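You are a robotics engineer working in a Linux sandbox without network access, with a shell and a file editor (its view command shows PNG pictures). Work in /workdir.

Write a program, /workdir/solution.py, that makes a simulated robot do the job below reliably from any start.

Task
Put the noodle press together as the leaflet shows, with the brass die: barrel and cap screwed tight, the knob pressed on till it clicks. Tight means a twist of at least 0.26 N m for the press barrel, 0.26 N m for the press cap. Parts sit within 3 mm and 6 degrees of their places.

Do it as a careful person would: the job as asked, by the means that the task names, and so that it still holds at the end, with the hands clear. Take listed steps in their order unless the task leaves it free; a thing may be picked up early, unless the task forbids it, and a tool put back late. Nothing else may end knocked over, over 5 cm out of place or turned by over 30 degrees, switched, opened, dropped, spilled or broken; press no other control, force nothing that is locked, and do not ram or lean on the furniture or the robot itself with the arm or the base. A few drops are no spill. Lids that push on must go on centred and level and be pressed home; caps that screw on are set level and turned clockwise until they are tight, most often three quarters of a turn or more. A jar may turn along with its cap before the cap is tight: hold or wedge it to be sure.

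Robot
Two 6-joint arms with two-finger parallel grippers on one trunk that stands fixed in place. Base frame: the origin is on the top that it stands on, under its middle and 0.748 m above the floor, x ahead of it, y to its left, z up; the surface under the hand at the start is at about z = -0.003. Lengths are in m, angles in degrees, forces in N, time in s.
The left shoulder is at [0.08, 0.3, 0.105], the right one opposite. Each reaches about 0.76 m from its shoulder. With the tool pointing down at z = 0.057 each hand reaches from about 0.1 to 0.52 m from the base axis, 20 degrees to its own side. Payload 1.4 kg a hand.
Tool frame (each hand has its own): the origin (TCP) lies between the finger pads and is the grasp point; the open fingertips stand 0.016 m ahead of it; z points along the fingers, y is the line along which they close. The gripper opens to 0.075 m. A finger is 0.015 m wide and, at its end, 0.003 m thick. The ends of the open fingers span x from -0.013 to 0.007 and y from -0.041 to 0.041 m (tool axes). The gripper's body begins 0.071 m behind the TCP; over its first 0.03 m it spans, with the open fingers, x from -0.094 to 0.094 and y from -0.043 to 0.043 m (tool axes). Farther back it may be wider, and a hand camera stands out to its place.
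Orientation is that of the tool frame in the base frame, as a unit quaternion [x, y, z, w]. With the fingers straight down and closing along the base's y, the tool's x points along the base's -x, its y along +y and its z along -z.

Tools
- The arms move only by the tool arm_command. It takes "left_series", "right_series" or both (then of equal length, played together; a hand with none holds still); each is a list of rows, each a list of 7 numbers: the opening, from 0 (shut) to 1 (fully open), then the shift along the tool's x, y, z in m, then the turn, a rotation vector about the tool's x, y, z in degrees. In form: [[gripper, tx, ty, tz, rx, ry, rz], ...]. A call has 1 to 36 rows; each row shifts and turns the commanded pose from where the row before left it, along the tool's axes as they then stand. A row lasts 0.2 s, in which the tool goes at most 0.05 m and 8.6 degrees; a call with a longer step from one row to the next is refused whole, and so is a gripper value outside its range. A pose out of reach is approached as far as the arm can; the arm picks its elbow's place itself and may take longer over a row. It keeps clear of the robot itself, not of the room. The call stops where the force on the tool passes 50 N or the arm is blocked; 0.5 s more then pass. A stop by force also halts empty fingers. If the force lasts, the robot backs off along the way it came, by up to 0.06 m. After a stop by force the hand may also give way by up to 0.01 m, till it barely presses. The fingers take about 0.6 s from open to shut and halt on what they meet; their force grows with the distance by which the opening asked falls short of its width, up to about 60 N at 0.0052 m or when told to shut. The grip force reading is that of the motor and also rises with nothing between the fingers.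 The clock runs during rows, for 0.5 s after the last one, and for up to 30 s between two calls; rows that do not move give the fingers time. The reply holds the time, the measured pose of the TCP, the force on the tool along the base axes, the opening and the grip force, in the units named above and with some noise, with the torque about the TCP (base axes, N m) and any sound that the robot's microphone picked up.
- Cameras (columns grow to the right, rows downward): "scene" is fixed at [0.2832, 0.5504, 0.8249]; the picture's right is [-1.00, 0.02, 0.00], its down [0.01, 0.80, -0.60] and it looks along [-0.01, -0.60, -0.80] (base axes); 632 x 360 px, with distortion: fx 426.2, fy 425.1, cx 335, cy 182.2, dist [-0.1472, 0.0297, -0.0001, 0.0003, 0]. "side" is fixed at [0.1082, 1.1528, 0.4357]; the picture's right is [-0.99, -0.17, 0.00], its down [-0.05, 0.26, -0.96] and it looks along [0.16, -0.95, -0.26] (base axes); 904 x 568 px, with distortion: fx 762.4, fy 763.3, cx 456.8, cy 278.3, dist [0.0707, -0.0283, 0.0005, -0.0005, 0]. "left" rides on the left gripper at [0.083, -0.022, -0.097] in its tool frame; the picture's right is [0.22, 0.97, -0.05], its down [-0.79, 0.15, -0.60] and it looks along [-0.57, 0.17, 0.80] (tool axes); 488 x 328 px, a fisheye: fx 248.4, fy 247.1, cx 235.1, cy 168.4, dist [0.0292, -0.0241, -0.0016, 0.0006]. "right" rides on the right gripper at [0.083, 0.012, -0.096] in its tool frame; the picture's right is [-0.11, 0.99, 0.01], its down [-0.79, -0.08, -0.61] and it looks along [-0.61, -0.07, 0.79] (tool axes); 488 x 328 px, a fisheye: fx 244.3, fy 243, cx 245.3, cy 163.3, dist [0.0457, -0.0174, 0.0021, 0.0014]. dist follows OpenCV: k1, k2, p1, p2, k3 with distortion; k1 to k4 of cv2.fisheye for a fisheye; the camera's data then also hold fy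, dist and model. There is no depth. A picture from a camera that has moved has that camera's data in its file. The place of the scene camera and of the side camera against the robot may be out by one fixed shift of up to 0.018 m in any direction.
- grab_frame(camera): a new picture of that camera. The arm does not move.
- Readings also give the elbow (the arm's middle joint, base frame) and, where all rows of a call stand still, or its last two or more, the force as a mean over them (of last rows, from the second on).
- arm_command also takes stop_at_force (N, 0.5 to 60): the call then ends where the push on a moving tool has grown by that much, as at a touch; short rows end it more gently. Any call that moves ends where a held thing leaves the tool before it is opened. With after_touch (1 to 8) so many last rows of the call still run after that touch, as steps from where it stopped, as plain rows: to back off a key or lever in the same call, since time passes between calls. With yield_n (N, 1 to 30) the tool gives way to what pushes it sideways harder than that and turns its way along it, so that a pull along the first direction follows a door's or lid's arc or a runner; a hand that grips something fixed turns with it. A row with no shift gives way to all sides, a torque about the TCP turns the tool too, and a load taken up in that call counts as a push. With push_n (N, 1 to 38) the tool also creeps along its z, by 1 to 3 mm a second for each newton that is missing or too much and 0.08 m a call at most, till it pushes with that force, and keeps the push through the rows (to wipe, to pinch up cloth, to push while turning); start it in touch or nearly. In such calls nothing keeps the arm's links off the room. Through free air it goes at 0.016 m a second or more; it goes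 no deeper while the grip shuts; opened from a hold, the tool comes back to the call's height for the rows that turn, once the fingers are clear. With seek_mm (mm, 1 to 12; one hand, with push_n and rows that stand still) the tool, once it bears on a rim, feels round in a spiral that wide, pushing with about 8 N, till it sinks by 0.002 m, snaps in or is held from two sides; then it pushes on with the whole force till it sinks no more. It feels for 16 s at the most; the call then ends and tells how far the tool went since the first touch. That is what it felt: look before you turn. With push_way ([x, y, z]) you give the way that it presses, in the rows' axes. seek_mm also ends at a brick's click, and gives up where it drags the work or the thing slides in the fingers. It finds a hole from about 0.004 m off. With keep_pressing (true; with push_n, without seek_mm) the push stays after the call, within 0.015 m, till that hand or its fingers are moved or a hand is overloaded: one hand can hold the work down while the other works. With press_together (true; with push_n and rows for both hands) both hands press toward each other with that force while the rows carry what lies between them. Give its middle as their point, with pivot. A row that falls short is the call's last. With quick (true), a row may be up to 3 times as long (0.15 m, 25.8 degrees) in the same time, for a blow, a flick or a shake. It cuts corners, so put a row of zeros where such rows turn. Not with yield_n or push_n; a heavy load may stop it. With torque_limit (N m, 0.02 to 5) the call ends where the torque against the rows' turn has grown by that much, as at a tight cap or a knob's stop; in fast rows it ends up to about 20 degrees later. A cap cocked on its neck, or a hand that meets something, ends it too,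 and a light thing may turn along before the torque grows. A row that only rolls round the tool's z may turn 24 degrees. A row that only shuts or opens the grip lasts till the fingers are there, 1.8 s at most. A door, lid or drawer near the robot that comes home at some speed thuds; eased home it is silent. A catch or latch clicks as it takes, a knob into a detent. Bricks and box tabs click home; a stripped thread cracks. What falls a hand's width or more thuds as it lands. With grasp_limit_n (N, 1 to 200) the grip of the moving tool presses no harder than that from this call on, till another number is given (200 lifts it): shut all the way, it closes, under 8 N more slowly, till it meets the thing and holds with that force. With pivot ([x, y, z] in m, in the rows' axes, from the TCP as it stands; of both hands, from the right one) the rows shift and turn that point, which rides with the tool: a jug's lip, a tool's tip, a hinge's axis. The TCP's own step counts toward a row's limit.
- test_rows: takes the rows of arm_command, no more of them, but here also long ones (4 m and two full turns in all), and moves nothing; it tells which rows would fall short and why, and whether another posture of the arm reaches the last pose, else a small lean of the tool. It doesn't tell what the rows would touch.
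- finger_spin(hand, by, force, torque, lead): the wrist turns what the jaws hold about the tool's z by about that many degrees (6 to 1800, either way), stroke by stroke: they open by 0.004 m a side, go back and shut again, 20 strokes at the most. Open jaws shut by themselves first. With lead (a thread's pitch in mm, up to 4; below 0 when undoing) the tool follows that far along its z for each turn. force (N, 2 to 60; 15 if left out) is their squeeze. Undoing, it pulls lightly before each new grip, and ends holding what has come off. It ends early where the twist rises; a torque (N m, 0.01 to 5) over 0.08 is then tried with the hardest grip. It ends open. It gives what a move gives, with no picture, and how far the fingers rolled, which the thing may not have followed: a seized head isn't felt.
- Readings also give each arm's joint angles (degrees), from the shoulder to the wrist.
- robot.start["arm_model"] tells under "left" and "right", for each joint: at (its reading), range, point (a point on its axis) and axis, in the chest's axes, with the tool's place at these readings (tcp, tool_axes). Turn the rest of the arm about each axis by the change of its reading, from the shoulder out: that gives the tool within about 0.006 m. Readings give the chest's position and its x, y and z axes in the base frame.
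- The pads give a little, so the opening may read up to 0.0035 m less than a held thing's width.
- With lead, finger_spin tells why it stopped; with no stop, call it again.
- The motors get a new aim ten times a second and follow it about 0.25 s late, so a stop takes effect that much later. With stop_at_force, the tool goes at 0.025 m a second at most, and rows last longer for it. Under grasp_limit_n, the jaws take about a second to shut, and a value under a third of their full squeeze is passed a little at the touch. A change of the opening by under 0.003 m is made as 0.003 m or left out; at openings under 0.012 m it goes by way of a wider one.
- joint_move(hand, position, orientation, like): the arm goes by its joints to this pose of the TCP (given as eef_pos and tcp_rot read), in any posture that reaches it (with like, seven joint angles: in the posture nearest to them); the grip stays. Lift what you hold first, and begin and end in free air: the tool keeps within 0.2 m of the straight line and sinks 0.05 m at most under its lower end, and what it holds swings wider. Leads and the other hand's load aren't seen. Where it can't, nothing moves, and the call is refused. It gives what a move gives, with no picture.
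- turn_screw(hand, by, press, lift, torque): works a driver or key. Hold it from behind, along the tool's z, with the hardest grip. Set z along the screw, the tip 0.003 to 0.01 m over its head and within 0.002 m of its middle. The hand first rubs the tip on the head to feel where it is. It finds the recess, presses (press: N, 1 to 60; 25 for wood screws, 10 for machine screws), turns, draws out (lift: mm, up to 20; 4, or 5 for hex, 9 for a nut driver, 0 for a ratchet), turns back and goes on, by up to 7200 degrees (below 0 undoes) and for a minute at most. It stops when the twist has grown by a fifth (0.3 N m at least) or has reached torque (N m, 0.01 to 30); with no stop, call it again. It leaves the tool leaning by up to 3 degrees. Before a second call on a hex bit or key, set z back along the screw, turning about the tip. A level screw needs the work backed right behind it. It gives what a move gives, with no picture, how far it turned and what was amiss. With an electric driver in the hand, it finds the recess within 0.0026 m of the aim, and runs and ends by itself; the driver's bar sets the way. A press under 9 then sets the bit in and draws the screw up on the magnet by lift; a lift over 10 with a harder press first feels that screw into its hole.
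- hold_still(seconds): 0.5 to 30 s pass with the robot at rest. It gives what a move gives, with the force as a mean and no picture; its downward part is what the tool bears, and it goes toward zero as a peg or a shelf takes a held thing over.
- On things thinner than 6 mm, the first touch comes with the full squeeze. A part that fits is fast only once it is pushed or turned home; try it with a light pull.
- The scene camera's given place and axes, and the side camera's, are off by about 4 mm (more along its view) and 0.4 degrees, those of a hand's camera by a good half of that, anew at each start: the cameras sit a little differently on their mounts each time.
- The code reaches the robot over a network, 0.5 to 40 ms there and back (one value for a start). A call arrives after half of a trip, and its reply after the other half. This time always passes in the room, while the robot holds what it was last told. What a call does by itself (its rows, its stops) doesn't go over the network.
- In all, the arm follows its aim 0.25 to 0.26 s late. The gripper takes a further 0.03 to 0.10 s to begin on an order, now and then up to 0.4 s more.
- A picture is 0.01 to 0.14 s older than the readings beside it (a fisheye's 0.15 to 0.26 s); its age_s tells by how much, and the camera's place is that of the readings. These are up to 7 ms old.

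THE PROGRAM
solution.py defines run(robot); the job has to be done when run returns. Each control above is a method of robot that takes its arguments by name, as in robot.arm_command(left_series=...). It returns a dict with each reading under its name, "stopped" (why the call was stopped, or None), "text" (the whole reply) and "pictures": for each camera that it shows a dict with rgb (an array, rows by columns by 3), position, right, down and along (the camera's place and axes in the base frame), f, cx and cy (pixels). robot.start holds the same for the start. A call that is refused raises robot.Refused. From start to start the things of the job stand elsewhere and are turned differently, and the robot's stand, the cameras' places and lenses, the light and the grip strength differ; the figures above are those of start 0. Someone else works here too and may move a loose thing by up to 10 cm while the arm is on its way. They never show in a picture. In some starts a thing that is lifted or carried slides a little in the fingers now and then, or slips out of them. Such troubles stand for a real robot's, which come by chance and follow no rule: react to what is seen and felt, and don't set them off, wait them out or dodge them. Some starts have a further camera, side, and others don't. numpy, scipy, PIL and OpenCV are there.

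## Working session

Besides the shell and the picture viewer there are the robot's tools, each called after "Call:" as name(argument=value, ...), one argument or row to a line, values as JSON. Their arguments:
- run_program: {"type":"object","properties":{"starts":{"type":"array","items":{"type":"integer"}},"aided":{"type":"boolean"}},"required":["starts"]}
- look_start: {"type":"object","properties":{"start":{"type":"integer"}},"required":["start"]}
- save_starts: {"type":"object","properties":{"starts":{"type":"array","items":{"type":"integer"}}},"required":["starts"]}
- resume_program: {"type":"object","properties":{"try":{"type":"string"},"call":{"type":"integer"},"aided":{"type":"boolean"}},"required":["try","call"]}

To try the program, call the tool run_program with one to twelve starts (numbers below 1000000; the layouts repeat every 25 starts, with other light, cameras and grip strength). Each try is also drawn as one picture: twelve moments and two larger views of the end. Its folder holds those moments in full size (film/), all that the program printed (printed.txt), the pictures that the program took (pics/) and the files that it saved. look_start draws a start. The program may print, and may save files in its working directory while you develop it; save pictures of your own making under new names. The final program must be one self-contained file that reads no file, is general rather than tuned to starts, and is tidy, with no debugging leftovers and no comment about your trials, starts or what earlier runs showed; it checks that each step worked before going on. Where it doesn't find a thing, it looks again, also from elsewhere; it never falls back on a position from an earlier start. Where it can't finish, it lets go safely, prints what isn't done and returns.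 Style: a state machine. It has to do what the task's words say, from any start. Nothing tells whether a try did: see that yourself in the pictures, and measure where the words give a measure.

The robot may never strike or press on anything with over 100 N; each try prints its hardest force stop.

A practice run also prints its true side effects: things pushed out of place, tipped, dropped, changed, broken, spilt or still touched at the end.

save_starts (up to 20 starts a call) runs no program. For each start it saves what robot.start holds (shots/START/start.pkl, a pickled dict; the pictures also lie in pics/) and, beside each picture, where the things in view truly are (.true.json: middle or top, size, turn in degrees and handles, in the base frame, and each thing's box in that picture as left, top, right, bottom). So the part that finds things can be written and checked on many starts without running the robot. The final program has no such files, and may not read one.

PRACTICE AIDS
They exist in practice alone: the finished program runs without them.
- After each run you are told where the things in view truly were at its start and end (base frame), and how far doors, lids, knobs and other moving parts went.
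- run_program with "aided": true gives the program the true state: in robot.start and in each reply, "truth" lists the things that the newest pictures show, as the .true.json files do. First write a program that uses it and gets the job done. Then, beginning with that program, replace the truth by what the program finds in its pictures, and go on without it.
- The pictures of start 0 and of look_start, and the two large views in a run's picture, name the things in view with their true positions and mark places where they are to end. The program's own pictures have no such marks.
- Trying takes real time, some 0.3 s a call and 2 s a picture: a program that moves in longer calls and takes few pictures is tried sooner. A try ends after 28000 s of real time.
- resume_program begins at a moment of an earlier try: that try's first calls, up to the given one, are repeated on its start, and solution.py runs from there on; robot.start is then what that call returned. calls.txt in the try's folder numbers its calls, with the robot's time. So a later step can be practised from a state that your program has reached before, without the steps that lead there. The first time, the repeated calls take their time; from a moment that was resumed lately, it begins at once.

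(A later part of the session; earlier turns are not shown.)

View /tmp/m.png

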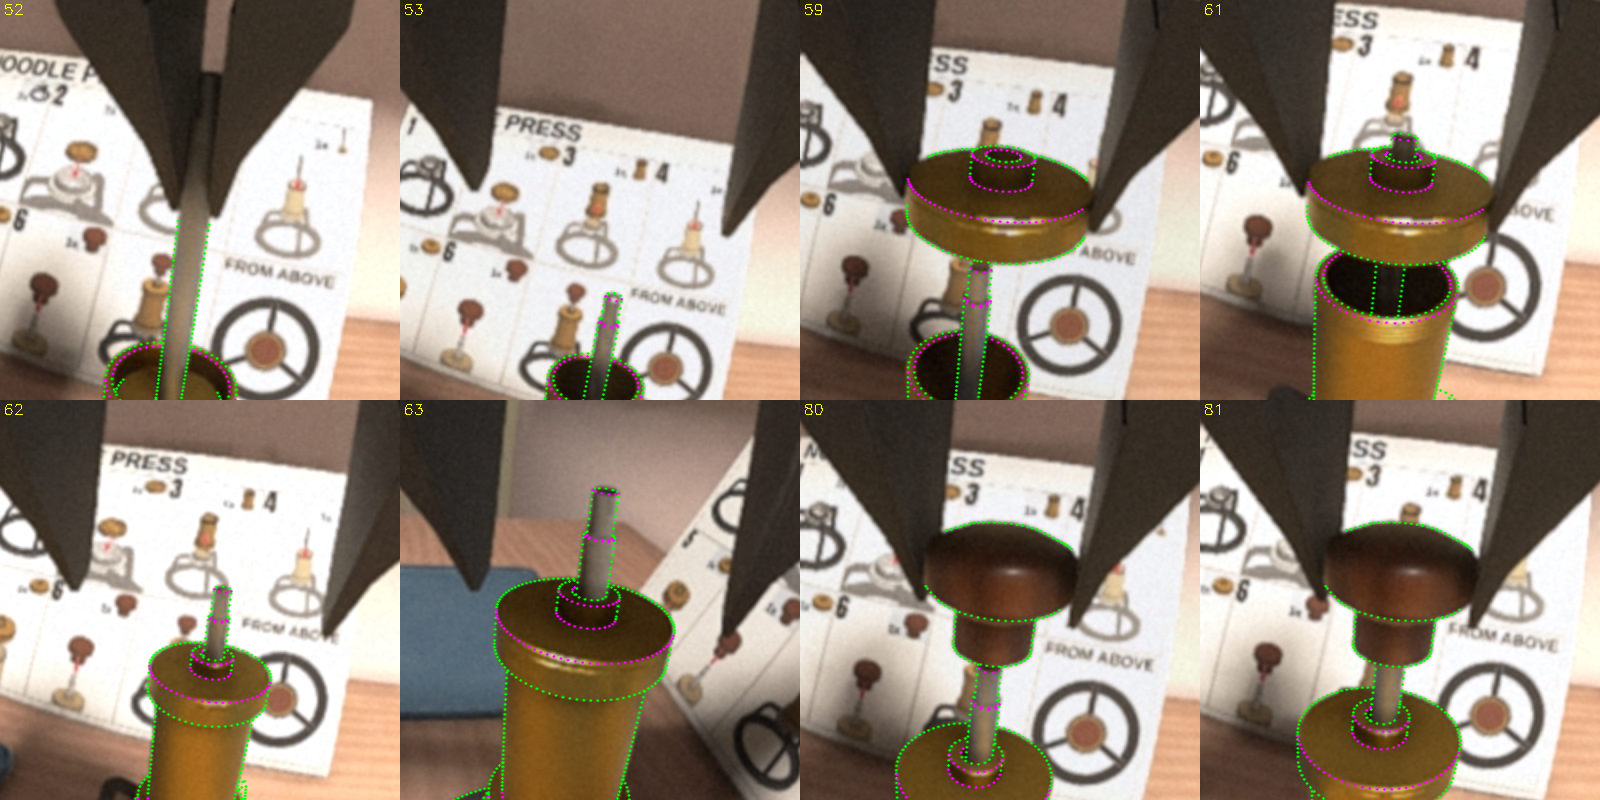

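```bash
cd /workdir; cat build.sh; wc -l src/* dev/*.py; cat src/p0_geom.py src/p1_shapes.py src/p2_view.py
```

```text
#!/bin/bash
# build.sh [dev files...]
cd /workdir; cat src/p*.py "$@" > solution.py; python3 -m py_compile solution.py
   95 src/p0_geom.py
  118 src/p1_shapes.py
  103 src/p2_view.py
  310 src/p3_world.py
  115 src/p4_find.py
  218 src/p5_hand.py
  132 src/p6_plan.py
  126 dev/ba.py
   14 dev/ba2.py
   23 dev/em.py
   16 dev/ex1.py
   15 dev/ex2.py
  115 dev/ex3.py
   12 dev/ex4.py
   29 dev/ex_base.py
   16 dev/fing.py
   39 dev/fing2.py
   49 dev/kin.py
   29 dev/legs.py
   26 dev/log.py
   15 dev/mont.py
   31 dev/off.py
   15 dev/reach.py
   14 dev/show.py
   15 dev/stiff.py
   19 dev/t1.py
   13 dev/t2.py
   31 dev/t3.py
    8 dev/t4.py
   12 dev/t5.py
   14 dev/t6.py
   70 dev/vis0.py
 1857 total
"""Puts the noodle press together: brass die, barrel, piston, cap and knob, in that order.

The hand cameras find the parts by fitting their outlines.  Every fit also refines one joint
estimate of the table's height, the parts' size and the errors of the arms' readings.  The wrists
cannot point straight down as high as the press stands, so the hands work with leaning fingers
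and screw about the press's axis in strokes.  Job, at the end, is the state machine.

Lengths are in metres and angles in radians; DEG and MM mark numbers given in other units.
"""
from dataclasses import dataclass

import cv2
import numpy as np
from scipy.spatial.transform import Rotation

DEG = np.pi / 180
MM = 0.001
UP = np.array([0.0, 0.0, 1.0])
SIDES = ("left", "right")
norm = np.linalg.norm
inverse = np.linalg.inv


# ---------------------------------------------------------------------------------- geometry

def skew(v):
    return np.array([[0, -v[2], v[1]], [v[2], 0, -v[0]], [-v[1], v[0], 0]], float)


def rotation(vector):
    """The matrix of a rotation vector."""
    return cv2.Rodrigues(np.asarray(vector, float))[0]


def rotation_vector(matrix):
    return Rotation.from_matrix(matrix).as_rotvec()


def turn_between(a, b):
    """The rotation vector that takes direction a to direction b the shortest way."""
    axis = np.cross(a, b)
    return axis / (norm(axis) + 1e-12) * np.arctan2(norm(axis), np.dot(a, b))


def frame(position=(0, 0, 0), axes=np.eye(3)):
    pose = np.eye(4)
    pose[:3, :3], pose[:3, 3] = axes, position
    return pose


def transform(pose, points):
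    return np.asarray(points) @ pose[:3, :3].T + pose[:3, 3]


def moved(pose, step):
    """The pose shifted by step[:3] and turned by step[3:] about its own origin (outer axes)."""
    return frame(pose[:3, 3] + step[:3], rotation(step[3:]) @ pose[:3, :3])


def difference(pose, start):
    """The step that moves start to pose."""
    return np.r_[pose[:3, 3] - start[:3, 3], rotation_vector(pose[:3, :3] @ start[:3, :3].T)]


def shifted(pose, shift):
    return frame(pose[:3, 3] + shift, pose[:3, :3])


def turned_about(pose, point, vector):
    turn = rotation(vector)
    return frame(point - turn @ point, turn) @ pose


def twist_map(point, axes=np.eye(3)):
    """Takes a small shift and a small turn about point, in these axes, to a twist at the origin."""
    return np.block([[axes, skew(point) @ axes], [np.zeros((3, 3)), axes]])


def heading(angle):
    return np.array([np.cos(angle), np.sin(angle), 0.0])


def bearing(vector):
    return np.arctan2(vector[1], vector[0])


def wrapped(angle):
    return (angle + np.pi) % (2 * np.pi) - np.pi


def leaning(toward, lean):
    """Tool axes with a level closing line and the fingers leaning from plumb toward a heading."""
    return rotation(UP * toward) @ rotation([0, -lean, 0]) @ np.diag([-1.0, 1.0, -1.0])


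# ------------------------------------------------------------------------------------ shapes

class Solid:
    """A turned body.  Its profile lists (radius, height) in mm, counter-clockwise; a third
    number marks a rounded corner, which shows only where it forms the outline."""

    def __init__(self, profile, place=np.eye(4)):
        self.corners = np.array([corner[:2] for corner in profile]) * MM
        self.sharp = [len(corner) == 2 for corner in profile]
        self.faces = np.roll(self.corners, -1, 0) - self.corners
        self.normals = self.faces[:, ::-1] * [1, -1] / norm(self.faces, axis=1, keepdims=True)
        self.place, self.into = place, inverse(place)

    def edges(self, eye, spacing):
        """Points on the edges that face the eye, their tangents, and which lie on the outline."""
        eye = transform(self.into, eye)
        away, facing = norm(eye[:2]) + 1e-9, bearing(eye)
        found = []
        for i, (radius, height) in enumerate(self.corners):
            if radius > 0:
                count = max(6, int(2 * np.pi * radius / spacing))
                angle = (np.arange(count) + 0.5) * 2 * np.pi / count
                below, above = (n[0] * (away * np.cos(angle) - radius) + n[1] * (eye[2] - height) > 0
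                                for n in self.normals[[i - 1, i]])
                keep = (below | above) if self.sharp[i] else (below ^ above)
                c, s = np.cos(angle[keep] + facing), np.sin(angle[keep] + facing)
                found.append(np.column_stack([radius * c, radius * s, height + 0 * c,
                                              -s, c, 0 * c, (below ^ above)[keep]]))
            normal, (wider, higher) = self.normals[i], self.faces[i]
            count = round(np.hypot(wider, higher) / spacing)
            if normal[0] < 0.05 or count == 0:
                continue
            grazing = (radius - normal[1] * (eye[2] - height) / normal[0]) / away
            if abs(grazing) < 1:
                along = (np.arange(count)[:, None] + 0.5) / count
                for angle in facing + np.arccos(grazing) * np.array([1, -1]):
                    tangent = wider * heading(angle) + higher * UP
                    points = radius * heading(angle) + height * UP + along * tangent
                    found.append(np.hstack([points, np.tile([*tangent / norm(tangent), 1], (count, 1))]))
        found = np.vstack(found)
        return transform(self.place, found[:, :3]), found[:, 3:6] @ self.place[:3, :3].T, found[:, 6] > 0

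    def hides(self, points, eye):
        """Which points this body hides from the eye."""
        points = transform(self.into, points)
        ray = transform(self.into, eye) - points
        ray /= norm(ray, axis=1, keepdims=True)
        a, b, c = ((u[:, :2] * v[:, :2]).sum(1) for u, v in ((ray, ray), (ray, points), (points, points)))
        radius, height = self.corners.T[:, :, None]
        wider, higher = self.faces.T[:, :, None]
        flat = higher == 0
        slope = wider / np.where(flat, 1, higher)
        reach = (height - points[:, 2]) / (ray[:, 2] + 1e-12)
        out = np.sqrt(np.abs(a * reach ** 2 + 2 * b * reach + c)) - radius
        hit = flat & (reach > 0.6 * MM) & (out * (out - wider) < 0)
        cone, growth = radius + slope * (points[:, 2] - height), slope * ray[:, 2]
        square, linear = a - growth ** 2 + 1e-12, b - cone * growth
        root = linear ** 2 - square * (c - cone ** 2)
        for sign in (1, -1):
            reach = (sign * np.sqrt(np.abs(root)) - linear) / square
            up = points[:, 2] + reach * ray[:, 2] - height
            hit |= (root > 0) & (reach > 0.6 * MM) & (up * (up - higher) < 0)
        return hit.any(0)


def tube(start, end, radius):
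    """A round bar between two points (all in mm)."""
    length = norm(end - start)
    return Solid([(0, 0), (radius, 0, 1), (radius, length, 1), (0, length)],
                 frame(start * MM, rotation(turn_between(UP, end - start))))


class Shape:
    """A part of middling size: its origin is the middle of its foot, its z is its axis."""

    def __init__(self, *solids):
        self.solids = solids
        self.radius, self.height = np.vstack([solid.corners for solid in solids]).max(0)

    def edges(self, eye, spacing):
        points, tangents, outline = map(np.concatenate, zip(*(s.edges(eye, spacing) for s in self.solids)))
        seen = ~self.hides(points, eye)
        return points[seen], tangents[seen], outline[seen]

    def hides(self, points, eye):
        return np.any([solid.hides(points, eye) for solid in self.solids], axis=0)


RING = Solid([(66.2, 0), (85.2, 0), (85.2, 9.1), (66.2, 9.1)])
NECK = Solid([(18.4, 75.7), (33, 75.7), (33, 83), (24.7, 83), (24.7, 94.5), (22.8, 94.5),
              (22.8, 89.7), (18.4, 89.7)])
LEGS = [tube(r0 * heading(angle) + z0 * UP, r1 * heading(angle) + z1 * UP, 5)
        for angle in (0, 120 * DEG, 240 * DEG)
        for r0, z0, r1, z1 in ((76, 10, 61.8, 68), (57, 73.6, 33, 79.4))]
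SHAPES = {
    "stand": Shape(RING, NECK, *LEGS),
    "die": Shape(Solid([(0, 0), (21.4, 0), (21.4, 6), (18.6, 6), (18.6, 2), (0, 2)])),
    "barrel": Shape(Solid([(25.5, 0), (28.6, 0), (28.6, 16.2), (23.2, 16.2), (23.2, 92.1),
                           (20.8, 92.1), (20.8, 12), (25.5, 12)])),
    "piston": Shape(Solid([(0, 0), (20, 0), (20, 8.7), (4.6, 8.7), (4.6, 113.5), (3.7, 113.5),
                           (3.7, 127.1), (0, 127.1)])),
    "cap": Shape(Solid([(24, 0), (27.9, 0), (27.9, 12.2), (9.4, 12.2), (9.4, 19.7), (5.3, 19.7),
                        (5.3, 10), (24, 10)])),
    "knob": Shape(Solid([(0, 0), (12, 0), (12, 17), (19.4, 18.3, 1), (21.8, 21, 1), (21.8, 30.5, 1),
                         (20.3, 33, 1), (12.4, 36.7, 1), (0, 37.7, 1)])),
}
ROUND_STAND = Shape(RING, NECK)
TRAY_FLOOR = 4 * MM

# One finger in the tool's axes, y counted from its pad: the edges that its camera sees, and its hull.
FINGER_EDGES = np.array([[(-41, 1.66, -23), (-6.2, 0, 16.3)], [(4, 0.66, 17.6), (5.4, 3, 16.65)],
                         [(5.4, 3, 16.65), (5.75, 7.7, -11.4)], [(5.75, 7.7, -11.4), (5.6, 20.55, -41.9)]]) * MM
FINGER_HULLS = [np.array(hull) * MM for hull in (
    [(5, 0, 17), (-7, 0, 17), (5, 3, 17), (-7, 3, 17), (6, 0, -11), (6, 8, -11), (-31, 0, -11), (-31, 8, -11)],
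    [(6, 0, -11), (6, 8, -11), (-31, 0, -11), (-31, 8, -11), (6, 25, -48), (6, 28, -62), (6, 0, -62),
     (-80, 0, -62), (-60, 38, -62)])]


# ---------------------------------------------------------------------------------- pictures

@dataclass
class Posture:
    """An arm as its motors tell it."""
    pose: np.ndarray       # of the tool
    joints: np.ndarray
    jacobian: np.ndarray
    weight: np.ndarray     # torque of the arm's own weight on each joint
    way: np.ndarray        # the way each joint turned last, from -1 to 1


class View:
    """One picture from a hand's fisheye camera."""
    CHANNELS = np.float32([[0.33, 0.34, 0.33], [0.8, 0, -0.8], [0.5, -1, 0.5]])
    DIRECTIONS = 12

    def __init__(self, picture, side, posture, mount, gap):
        self.side, self.posture, self.gap = side, posture, gap
        self.focal = np.array([picture["f"], picture["fy"]])
        self.centre = np.array([picture["cx"], picture["cy"]])
        self.lens = np.r_[np.asarray(picture["dist"])[3::-1], 1.0]
        raw = np.asarray(picture["rgb"], np.float32)
        self.colour = cv2.GaussianBlur(raw, (0, 0), 1.0)
        self.image = cv2.GaussianBlur(raw, (0, 0), 0.9) @ self.CHANNELS.T
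        self.image[..., 0] = cv2.GaussianBlur(raw @ self.CHANNELS[0], (0, 0), 0.6)
        self.clear = self._clear_of_gripper(mount)
        gripper = self.colour[(cv2.erode(np.uint8(~self.clear), np.ones((15, 15))) > 0) & (self.colour.max(2) > 12)]
        self.colour /= np.median(gripper / gripper.mean(1, keepdims=True), axis=0)
        self._edge_maps = {}

    def project(self, points):
        """Pixels of points given in the camera's axes."""
        off = np.hypot(points[..., 0], points[..., 1]) + 1e-12
        angle = np.arctan2(off, points[..., 2])
        bent = angle * np.polyval(self.lens, np.minimum(angle ** 2, 2.0))
        return points[..., :2] * (bent / off)[..., None] * self.focal + self.centre

    def _clear_of_gripper(self, mount):
        rows, columns = np.indices(self.colour.shape[:2])
        rim = norm((np.dstack([columns, rows]) - self.centre) / self.focal, axis=2) > 0.9
        clear = np.uint8(~(rim & (self.colour.max(2) < 10)))
        body = np.array([(x, y, z) for x in (-90, 5) for y in (-60, 60) for z in (-56, -100)]) * MM
        fingers = [(hull + [0, self.gap / 2, 0]) * [1, sign, 1] for hull in FINGER_HULLS for sign in (1, -1)]
        for hull in fingers + [body]:
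            dense = (hull[:, None] + hull).reshape(-1, 3) / 2
            pixels = self.project(transform(inverse(mount), dense)).round().astype(np.int32)
            cv2.fillConvexPoly(clear, cv2.convexHull(pixels), 0)
        return cv2.erode(clear, np.ones((5, 5)), borderValue=0) > 0

    def index(self, pixels):
        """Rows and columns of pixels; those outside land on the border, which is never clear."""
        pixels = (pixels + 0.5).astype(int)
        return tuple(np.clip(pixels[..., 1 - i], 0, self.clear.shape[i] - 1) for i in (0, 1))

    @staticmethod
    def _edge_worth(across, along, light):
        """From 0 to 1: how plainly an edge shows, by the squared gradients across and along it."""
        return across / (across + 6 * along + (1 + 0.03 * light) ** 2)

    def edge_match(self, pixels, normals, slack):
        """How plainly edges with these normals show within slack pixels of these places."""
        if not self._edge_maps:
            gx, gy = (cv2.Sobel(self.image, -1, *order, scale=1 / 8) for order in ((1, 0), (0, 1)))
            xx, xy, yy = (gx * gx).sum(2), (gx * gy).sum(2), (gy * gy).sum(2)
            maps = []
            for angle in np.arange(self.DIRECTIONS) * np.pi / self.DIRECTIONS:
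                c, s = float(np.cos(angle)), float(np.sin(angle))
                across = c * c * xx + 2 * c * s * xy + s * s * yy
                beside = [cv2.warpAffine(across, np.float32([[1, 0, k * c], [0, 1, k * s]]), across.shape[::-1])
                          for k in (1.5, -1.5)]
                crest = (across >= np.maximum(*beside)) & self.clear
                maps.append(crest * self._edge_worth(across, xx + yy - across, self.image[..., 0]))
            self._edge_maps[0] = np.array(maps)
        if slack not in self._edge_maps:
            disc = cv2.getStructuringElement(cv2.MORPH_ELLIPSE, (2 * slack + 1, 2 * slack + 1))
            self._edge_maps[slack] = np.array([cv2.GaussianBlur(cv2.dilate(layer, disc), (0, 0), slack / 2)
                                               for layer in self._edge_maps[0]])
        direction = np.arctan2(normals[..., 1], normals[..., 0]) * self.DIRECTIONS / np.pi
        return self._edge_maps[slack][(direction.round().astype(int) % self.DIRECTIONS, *self.index(pixels))]

    def edges_near(self, pixels, normals):
        """For each pixel the plainest few edges along its normal: their offsets and their worth."""
        offsets = np.arange(-6, 6.1, 0.5)
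        line = pixels[:, None] + offsets[:, None] * normals[:, None]
        aside = 1.2 * normals[:, None, ::-1] * [1, -1]
        one, middle, other = (cv2.remap(self.image, np.float32(line + k * aside), None, cv2.INTER_CUBIC,
                                        borderMode=cv2.BORDER_REPLICATE) for k in (-1, 0, 1))
        mean = (one + middle + other) / 3
        across = norm(mean[:, 4:] - mean[:, :-4], axis=2) / 2
        along = norm(one - other, axis=2)[:, 3:-3] / 2.4
        before, at, after = across[:, :-2], across[:, 1:-1], across[:, 2:]
        crest = (at > before) & (at >= after)
        worth = crest * self._edge_worth(at ** 2, along ** 2, mean[:, 3:-3, 0])
        places = offsets[3:-3] + crest * 0.25 * (before - after) / np.minimum(before - 2 * at + after, -1e-6)
        best = np.argsort(-worth, axis=1)[:, :4]
        return np.take_along_axis(places, best, 1), np.take_along_axis(worth, best, 1)

    def colours(self, pixels):
        """Colours at pixels, balanced so that the gripper is grey."""
        return self.colour[self.index(pixels)]
```

```bash
cd /workdir; cat src/p3_world.py src/p4_find.py
```

```text
# ------------------------------------------------------------------------------ the estimate

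@dataclass
class Thing:
    carrier: str           # "table", "stand", or the side of the hand that holds it
    place: np.ndarray      # its expected pose on the carrier


@dataclass
class Outline:
    """Expected edge points in a picture."""
    pixels: np.ndarray
    normals: np.ndarray
    slopes: np.ndarray     # change of the pixels with the estimated numbers
    outer: np.ndarray      # which points lie on a silhouette
    share: float           # how much of the whole is in sight


@dataclass
class Fit:
    quality: float         # from 0 to 1: how much of the silhouette was met by edges
    share: float
    merit: float = -np.inf
    mean: np.ndarray = None
    spread: np.ndarray = None


class World:
    """A Kalman filter over the errors of both arms and cameras, the table's height, the parts'
    size and the pose of every part.  Its measurements are edges in the hands' pictures."""
    ARM_DOUBT = np.r_[np.array([1, 1.5, 1.2, 1.8, 1.2, 2.5]) * DEG,            # joints' zeros
                      np.array([0.01, 0.15, 0.25, 0.35, 0.25, 0.01]) * DEG,    # sag for each N m
                      np.full(6, 0.6 * DEG),                                   # joints' scales
                      np.array([0.05, 0.08, 0.06, 0.1, 0.1, 0.2]) * DEG,       # backlash
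                      np.full(3, 2 * MM), np.full(3, 0.3 * DEG),               # foot of the arm
                      np.full(3, 3.5 * MM), np.full(3, 0.3 * DEG)]             # tool
    PLAY = np.array([0.07, 0.1, 0.1, 0.14, 0.14, 0.16]) * DEG
    MOUNT_DOUBT = np.r_[2 * MM, 2 * MM, 3.5 * MM, np.full(3, 0.2 * DEG)]
    MODEL_DOUBT = np.r_[np.full(3, 0.15 * MM), np.full(3, 0.12 * DEG), 0.002]
    FIT_FOUND = 0.5

    def __init__(self, mounts):
        self.mounts = mounts
        self.things = {}
        self.last_joints = {side: np.zeros(6) for side in SIDES}
        doubts = {"table": [8 * MM], "size": [0.03], "model": self.MODEL_DOUBT}
        doubts.update({name: np.zeros(6) for name in SHAPES})
        for side in SIDES:
            doubts.update({("arm", side): self.ARM_DOUBT, ("play", side): self.PLAY,
                           ("mount", side): self.MOUNT_DOUBT})
        ends = np.cumsum([len(doubt) for doubt in doubts.values()])
        self.slot = {key: slice(end - len(doubts[key]), end) for key, end in zip(doubts, ends)}
        self.mean = np.zeros(ends[-1])
        self.spread = np.diag(np.concatenate(list(doubts.values())) ** 2)

    # What is estimated

    def value(self, key):
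        return self.mean[self.slot[key]]

    @property
    def size(self):
        return 1 + self.value("size")[0]

    @property
    def table(self):
        return self.value("table")[0]

    def loosen(self, key, doubt, keep=1.0):
        """Keeps only that share of what is known about some numbers, and adds new doubt."""
        slot = self.slot[key]
        self.mean[slot] *= keep
        self.spread[slot] *= keep
        self.spread[:, slot] *= keep
        self.spread[slot, slot] += np.diag(np.square(doubt))

    def put(self, name, carrier, place, doubt):
        self.things[name] = Thing(carrier, place)
        self.loosen(name, doubt, keep=0.0)

    def carried_by(self, carrier):
        return [name for name, thing in self.things.items() if thing.carrier == carrier]

    def mount(self, side):
        return self.mounts[side] @ moved(np.eye(4), self.value(("mount", side)))

    @staticmethod
    def _arm_errors(posture):
        """How each of an arm's unknowns moves its tool."""
        jacobian, pose = posture.jacobian, posture.pose
        middle = np.array([0, 15, 85, 55, 90, 0]) * DEG
        return np.hstack([jacobian, jacobian * posture.weight, jacobian * (posture.joints - middle),
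                          jacobian * posture.way, twist_map(-pose[:3, 3]), np.kron(np.eye(2), pose[:3, :3])])

    def _play_kept(self, side, posture):
        return np.exp(-np.abs(posture.joints - self.last_joints[side]).max() / (25 * DEG))

    def tool_error(self, side, posture):
        """The step from where a tool is read to where it truly is."""
        play = self.value(("play", side)) * self._play_kept(side, posture)
        return self._arm_errors(posture) @ self.value(("arm", side)) + posture.jacobian @ play

    def tool(self, side, posture):
        return moved(posture.pose, self.tool_error(side, posture))

    def camera(self, view):
        return self.tool(view.side, view.posture) @ self.mount(view.side)

    def place(self, name):
        """A part's pose on its carrier."""
        thing, step = self.things[name], self.value(name)
        if thing.carrier in SIDES:
            return moved(np.eye(4), step) @ thing.place
        place = moved(thing.place, step)
        if thing.carrier == "stand":
            place[:3, 3] *= self.size
        return place

    def _carrier_pose(self, name, posture):
        carrier = self.things[name].carrier
        if carrier in SIDES:
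            return self.tool(carrier, posture)
        return self.pose("stand") if carrier == "stand" else frame(UP * self.table)

    def pose(self, name, posture=None):
        """A part's pose in the base frame; a held one needs the posture of its arm."""
        return self._carrier_pose(name, posture) @ self.place(name)

    def position(self, name):
        return self.pose(name)[:3, 3]

    # What a picture should show

    def _twists(self, name, view):
        """How a hand, the table or a part moves with each of the estimated numbers."""
        twists = np.zeros((6, len(self.mean)))
        if name == "table":
            twists[2, self.slot[name]] = 1
        elif name in SIDES:
            at_tool = twist_map(view.posture.pose[:3, 3])
            twists[:, self.slot["arm", name]] = at_tool @ self._arm_errors(view.posture)
            twists[:, self.slot["play", name]] = at_tool @ view.posture.jacobian
        else:
            carrier, base = self.things[name].carrier, self._carrier_pose(name, view.posture)
            pivot = base[:3, 3] if carrier in SIDES else self.position(name)
            twists = self._twists(carrier, view)
            twists[:, self.slot[name]] = twist_map(pivot, base[:3, :3])
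        return twists

    def hidden(self, view, points, but=None):
        """Which points lie behind a known part."""
        eye = self.camera(view)[:3, 3]
        rays = (points - eye) / norm(points - eye, axis=1, keepdims=True)
        hidden = np.zeros(len(points), bool)
        for name, thing in self.things.items():
            if name != but and thing.carrier in ("table", "stand", view.side):
                shape, pose = SHAPES[name], self.pose(name, view.posture)
                to_middle = transform(pose, UP * shape.height / 2) - eye
                near = norm(np.cross(rays, to_middle), axis=1) < 1.1 * np.hypot(shape.radius, shape.height / 2)
                if near.any():
                    into = inverse(pose)
                    hidden[near] |= shape.hides(transform(into, points[near]) / self.size,
                                                transform(into, eye) / self.size)
        return hidden

    def _between_fingers(self, view, points):
        """Which points the camera sees in the gap of its own fingers."""
        points = transform(inverse(self.tool(view.side, view.posture)), points)
        return ((np.abs(points[:, 1]) < view.gap / 2 - 3 * MM) & (points[:, 2] > -50 * MM)
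                & (norm(points, axis=1) < 0.07) & (abs(self.mount(view.side)[1, 3]) < view.gap / 2 + 5 * MM))

    def _edge_points(self, view, name, eye):
        """Points and tangents in the base frame, which are outer ones, and the centre of scaling."""
        if name == "fingers":
            rows = [np.r_[start + (end - start) * along + [0, view.gap / 2, 0], end - start] * ([1, sign, 1] * 2)
                    for sign in (1, -1) for start, end in FINGER_EDGES
                    for along in np.linspace(0, 1, 4 + int(norm(end - start) / (3 * MM)))[1:-1]]
            rows, tool = np.array(rows), self.tool(view.side, view.posture)
            points = transform(tool, rows[:, :3])
            return points, rows[:, 3:] @ tool[:3, :3].T, np.ones(len(rows), bool), points
        shape, pose = SHAPES[name], self.pose(name, view.posture)
        eye = transform(inverse(pose), eye) / self.size
        spacing = min(4 * MM, 3 * norm(eye - UP * shape.height / 2) / view.focal[0])
        points, tangents, outer = shape.edges(eye, spacing)
        centre = self.position("stand") if self.things[name].carrier == "stand" else pose[:3, 3]
        return transform(pose, points * self.size), tangents @ pose[:3, :3].T, outer, centre

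    def outline(self, view, names):
        camera = self.camera(view)
        into = inverse(camera)
        camera_twists = self._twists(view.side, view)
        camera_twists[:, self.slot["mount", view.side]] = twist_map(camera[:3, 3], camera[:3, :3])
        pieces, whole, middle = [], 0, None
        for name in names:
            points, tangents, outer, centre = self._edge_points(view, name, camera[:3, 3])
            middle = points.mean(0) if middle is None else middle
            whole += outer.sum()
            pixels = view.project(transform(into, points))
            seen = view.clear[view.index(pixels)] | self._between_fingers(view, points) | (name == "fingers")
            seen[seen] = ~self.hidden(view, points[seen], but=name)
            growth = (points - centre)[seen] / self.size
            points, tangents, pixels = points[seen], tangents[seen], pixels[seen]
            nudged = view.project(transform(into, points[:, None] + 1e-5 * np.eye(3)))
            shift = (nudged - pixels[:, None]).transpose(0, 2, 1) / 1e-5
            twists = self._twists(view.side if name == "fingers" else name, view) - camera_twists
            model = self.slot["model"].start
            twists[:, model:model + 6] = twist_map(middle)
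            slopes = np.concatenate([shift, np.cross(points[:, None], shift)], axis=2) @ twists
            slopes[:, :, self.slot["size"]] = shift @ growth[:, :, None]
            slopes[:, :, model + 6:model + 7] = shift @ (points - middle)[:, :, None]
            along = (shift @ tangents[:, :, None])[:, :, 0]
            normals = along[:, ::-1] * [1, -1] / (norm(along, axis=1, keepdims=True) + 1e-12)
            pieces.append((pixels, normals, slopes, outer[seen]))
        pixels, normals, slopes, outer = map(np.concatenate, zip(*pieces))
        return Outline(pixels, normals, slopes, outer, outer.sum() / max(whole, 1))

    # Fitting

    def begin(self, view):
        """Takes note of a new picture: the joints' play has changed since the last one."""
        keep = 0.97 * self._play_kept(view.side, view.posture)
        self.loosen(("play", view.side), self.PLAY * np.sqrt(1 - keep ** 2), keep)
        self.last_joints[view.side] = view.posture.joints

    def pin(self, view, name):
        """Learns that a part shows in this picture about where it is now expected."""
        slopes = self.outline(view, [name]).slopes
        if len(slopes):
            shared = self.spread @ slopes.mean(0).T
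            self.spread -= shared @ np.linalg.solve(slopes.mean(0) @ shared + 9 * np.eye(2), shared.T)

    @staticmethod
    def _guesses(view, outline, root):
        """A few distinct corrections, in units of doubt, that bring the outline onto edges."""
        random = np.random.default_rng(0)
        some = np.argsort(random.random(len(outline.outer)) - 0.5 * outline.outer)[:130]
        slopes = (outline.slopes[some] @ root).reshape(-1, len(root))
        shapes, sizes, axes = np.linalg.svd(slopes / np.sqrt(len(some)), full_matrices=False)
        wide = sizes > 0.5
        if sizes[0] < 1.0:
            return [np.zeros(len(root))]
        sizes, axes = sizes[wide], axes[wide]
        shapes = np.float32(shapes[:, wide] * sizes * np.sqrt(len(some))).T
        cloud = 1.3 * random.standard_normal((int(np.clip(300 * sizes[0], 500, 5000)), len(sizes)))
        for slack in (6, 4, 3, 2, 2, 1, 1):
            if slack > max(2, sizes[0]):
                continue
            pixels = np.float32(outline.pixels[some]) + (np.float32(cloud) @ shapes).reshape(len(cloud), -1, 2)
            match = view.edge_match(pixels, outline.normals[some], slack).mean(1)
            best = cloud[np.argsort(0.004 * (cloud ** 2).sum(1) - match)[:60]]
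            jitter = random.standard_normal((14, *best.shape)) * np.minimum(0.6, 0.55 * slack / sizes)
            cloud = np.vstack([best, *(best + jitter)])
        guesses = [np.zeros(len(sizes))]
        for guess in best:
            if len(guesses) < 4 and all(norm((guess - other) * sizes) > 1.5 for other in guesses):
                guesses.append(guess)
        return [guess @ axes for guess in guesses]

    def _refine(self, view, names, root, guess):
        """Draws the outline onto the nearest edges, from a guess; the estimate stays as it is."""
        prior, fit = self.mean, Fit(0.0, 0.0)
        for widths in ((2, 1.5, 1.2, 1), (1, 0.8, 0.7, 0.7, 0.7)):
            self.mean = prior + root @ guess
            outline = self.outline(view, names)
            self.mean = prior
            if outline.outer.sum() < 12:
                return Fit(0.0, outline.share)
            offsets, worth = view.edges_near(outline.pixels, outline.normals)
            slopes = np.einsum("ni,nij->nj", outline.normals, outline.slopes) @ root
            offsets = offsets + (slopes @ guess)[:, None]
            trust = np.where(outline.outer, 1.5, 0.7)
            for width in widths:
                pull = worth * np.exp(-0.5 * ((offsets - (slopes @ guess)[:, None]) / width) ** 2)
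                total = pull.sum(1)
                weights = trust / (total + 0.25)
                firmness = np.eye(len(root)) + slopes.T @ (slopes * (weights * total)[:, None])
                guess = np.linalg.solve(firmness, slopes.T @ (weights * (pull * offsets).sum(1)))
            merit = 0.5 * np.mean(trust * np.log1p(total / 0.25)) * min(len(total), 150) - 0.5 * guess @ guess
            fit = Fit(np.mean(np.minimum(total / 0.35, 1)[outline.outer]), outline.share, merit,
                      prior + root @ guess, root @ np.linalg.solve(firmness, root.T))
        return fit

    def try_fit(self, view, names):
        """The best fit of these parts, taken together, to a picture."""
        self.loosen("model", self.MODEL_DOUBT, keep=0.0)
        outline = self.outline(view, names)
        if outline.outer.sum() < 12:
            return Fit(0.0, outline.share)
        root = np.linalg.cholesky(self.spread + 1e-12 * np.eye(len(self.mean)))
        fits = [self._refine(view, names, root, guess) for guess in self._guesses(view, outline, root)]
        return max(fits, key=lambda fit: fit.merit)

    def accept(self, fit):
        self.mean, self.spread = fit.mean.copy(), (fit.spread + fit.spread.T) / 2

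    def fit(self, view, names, quality=FIT_FOUND, share=0.25):
        """Fits parts to a picture and learns from it if they are plainly there."""
        fit = self.try_fit(view, names)
        found = fit.quality >= quality and fit.share >= share
        if found:
            self.accept(fit)
        return found

    def saved(self):
        return dict(self.things), self.mean.copy(), self.spread.copy()

    def restore(self, saved):
        self.things, self.mean, self.spread = dict(saved[0]), saved[1].copy(), saved[2].copy()


# ----------------------------------------------------------------------------------- finding

BODY_HEIGHTS = {"stand": 9 * MM, "die": 4 * MM, "barrel": 40 * MM, "piston": 8 * MM, "cap": 11 * MM, "knob": 27 * MM}


def floor_of(name):
    return 0.0 if name == "stand" else TRAY_FLOOR


def ramp(value, nought, one):
    return np.clip((value - nought) / (one - nought), 0, 1)


def warmth_of(colour):
    return (colour[..., 0] - colour[..., 2]) / (colour[..., 0] + colour[..., 2] + 10)


def body_points(name):
    """Points of a part at which its colour is taken."""
    radius = SHAPES[name].radius * (0.89 if name == "stand" else 0.6)
    return np.array([radius * heading(angle) + BODY_HEIGHTS[name] * UP for angle in np.arange(8) * 45 * DEG])


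def colour_match(view, name, pixels):
    """From 0 to 1: whether the pixels are grey like the stand, red like the knob, or brass."""
    seen = view.clear[view.index(pixels)][..., None] + 1e-6
    colour = (view.colours(pixels) * seen).sum(-2) / seen.sum(-2)
    if name == "stand":
        return ramp(np.abs(warmth_of(colour)), 0.14, 0.06) * ramp(colour.mean(-1), 190, 120)
    red, green, blue = np.moveaxis(colour, -1, 0)
    redness = ramp((red - green) / np.maximum(red - blue, 1), 0.5, 0.65)
    return ramp(warmth_of(colour), 0, 0.14) * (0.2 + 0.8 * (redness if name == "knob" else 1 - redness))


def sightings(world, view, name):
    """Scores and places on the table where a picture seems to show this part upright."""
    camera = world.camera(view)
    shape = ROUND_STAND if name == "stand" else SHAPES[name]
    height = camera[2, 3] - world.table - floor_of(name)
    large = shape.height > 0.05
    step, slack = (4 if large else 3) / view.focal[0], 3 if large else 2
    scores, places = [np.zeros(0)], [np.zeros((0, 3))]
    for dip in np.arange(step, 72 * DEG, step):
        foot = np.array([height * np.tan(dip), 0, -height])
        turns = Rotation.from_rotvec(np.arange(0, 2 * np.pi, step / np.sin(dip))[:, None] * UP).as_matrix()
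        middles = view.project(turns @ (foot + UP * shape.height / 3) @ camera[:3, :3])
        turns = turns[((middles > 0) & (middles < view.clear.shape[::-1])).all(1)]
        into = np.float32(turns.transpose(0, 2, 1) @ camera[:3, :3])
        colour = colour_match(view, name, view.project((body_points(name) + foot) @ into))
        turns, into, colour = turns[colour > 0.1], into[colour > 0.1], colour[colour > 0.1]
        for size in world.size * np.array([0.95, 1, 1.05] if large else [1]) if len(turns) else []:
            points, tangents, outer = shape.edges(-foot / size, 10 * MM if large else 4 * MM)
            points, tangents = points[outer] * size, tangents[outer]
            outward = points * [1, 1, 0] / norm(points[:, :2], axis=1, keepdims=True)
            pixels, ahead, around = (view.project(np.float32(points + foot + nudge) @ into)
                                     for nudge in (0, MM * tangents, 12 * MM * outward))
            seen = view.clear[view.index(pixels)]
            edges = view.edge_match(pixels, (ahead - pixels)[..., ::-1] * [1, -1], slack)
            edges = (edges * seen).sum(1) / np.maximum(seen.sum(1), 0.8 * len(points))
            on_tray = (ramp(warmth_of(view.colours(around)), -0.03, -0.12) * seen).sum(1) / (seen.sum(1) + 1)
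            ground = 1 if name == "stand" else 0.6 + 0.4 * on_tray
            scores.append(edges * ground * (0.3 + 0.7 * colour) * (1.15 - 0.4 * norm(foot)))
            places.append((turns @ foot + camera[:3, 3]) * [1, 1, 0])
    scores, places, found = np.concatenate(scores), np.vstack(places), []
    for other in world.carried_by("table"):
        room = max(SHAPES[other].radius, shape.radius) + 10 * MM
        scores[norm((places - world.position(other))[:, :2], axis=1) < room] = 0
    while len(found) < 3 and scores.any():
        best = scores.argmax()
        found.append((scores[best], places[best]))
        scores[norm(places - places[best], axis=1) < 0.03] = 0
    return found


def adopt(world, view, name, place):
    """Enters a sighting into the estimate if the whole outline of the part fits there."""
    before, trials = world.saved(), []
    for yaw in np.arange(0, 120, 20) * DEG if name == "stand" else [0]:
        world.restore(before)
        world.begin(view)
        doubt = [0.1, 0.1, 0, 0, 0, 8 * DEG] if name == "stand" else [0.1, 0.1, 0.3 * MM, 0, 0, 0]
        world.put(name, "table", frame(place + UP * floor_of(name), rotation(UP * yaw)), doubt)
        world.pin(view, name)
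        trials.append((world.try_fit(view, [name]), world.saved()))
    fit, state = max(trials, key=lambda trial: trial[0].merit)
    if fit.quality < 0.65:
        return False
    world.restore(state)
    world.accept(fit)
    return True


def find(world, views, name, near=None):
    """Looks for a part in the pictures; a sighting counts if most other pictures bear it out."""
    world.things.pop(name, None)
    seen = [(score, place, view) for view in views for score, place in sightings(world, view, name)
            if score > 0.55 or near is not None and score > 0.35 and norm((place - near)[:2]) < 0.13]
    before = world.saved()
    for _, place, view in sorted(seen, key=lambda sighting: -sighting[0])[:5]:
        if adopt(world, view, name, place):
            votes = 0.5
            for other in views:
                if other is not view:
                    world.begin(other)
                    fit = world.try_fit(other, [name])
                    if fit.share > 0.5:
                        votes += 1 if fit.quality > 0.65 else -1
                        if fit.quality > 0.65:
                            world.accept(fit)
            if votes > 0:
                return True
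        world.restore(before)
    return False
```

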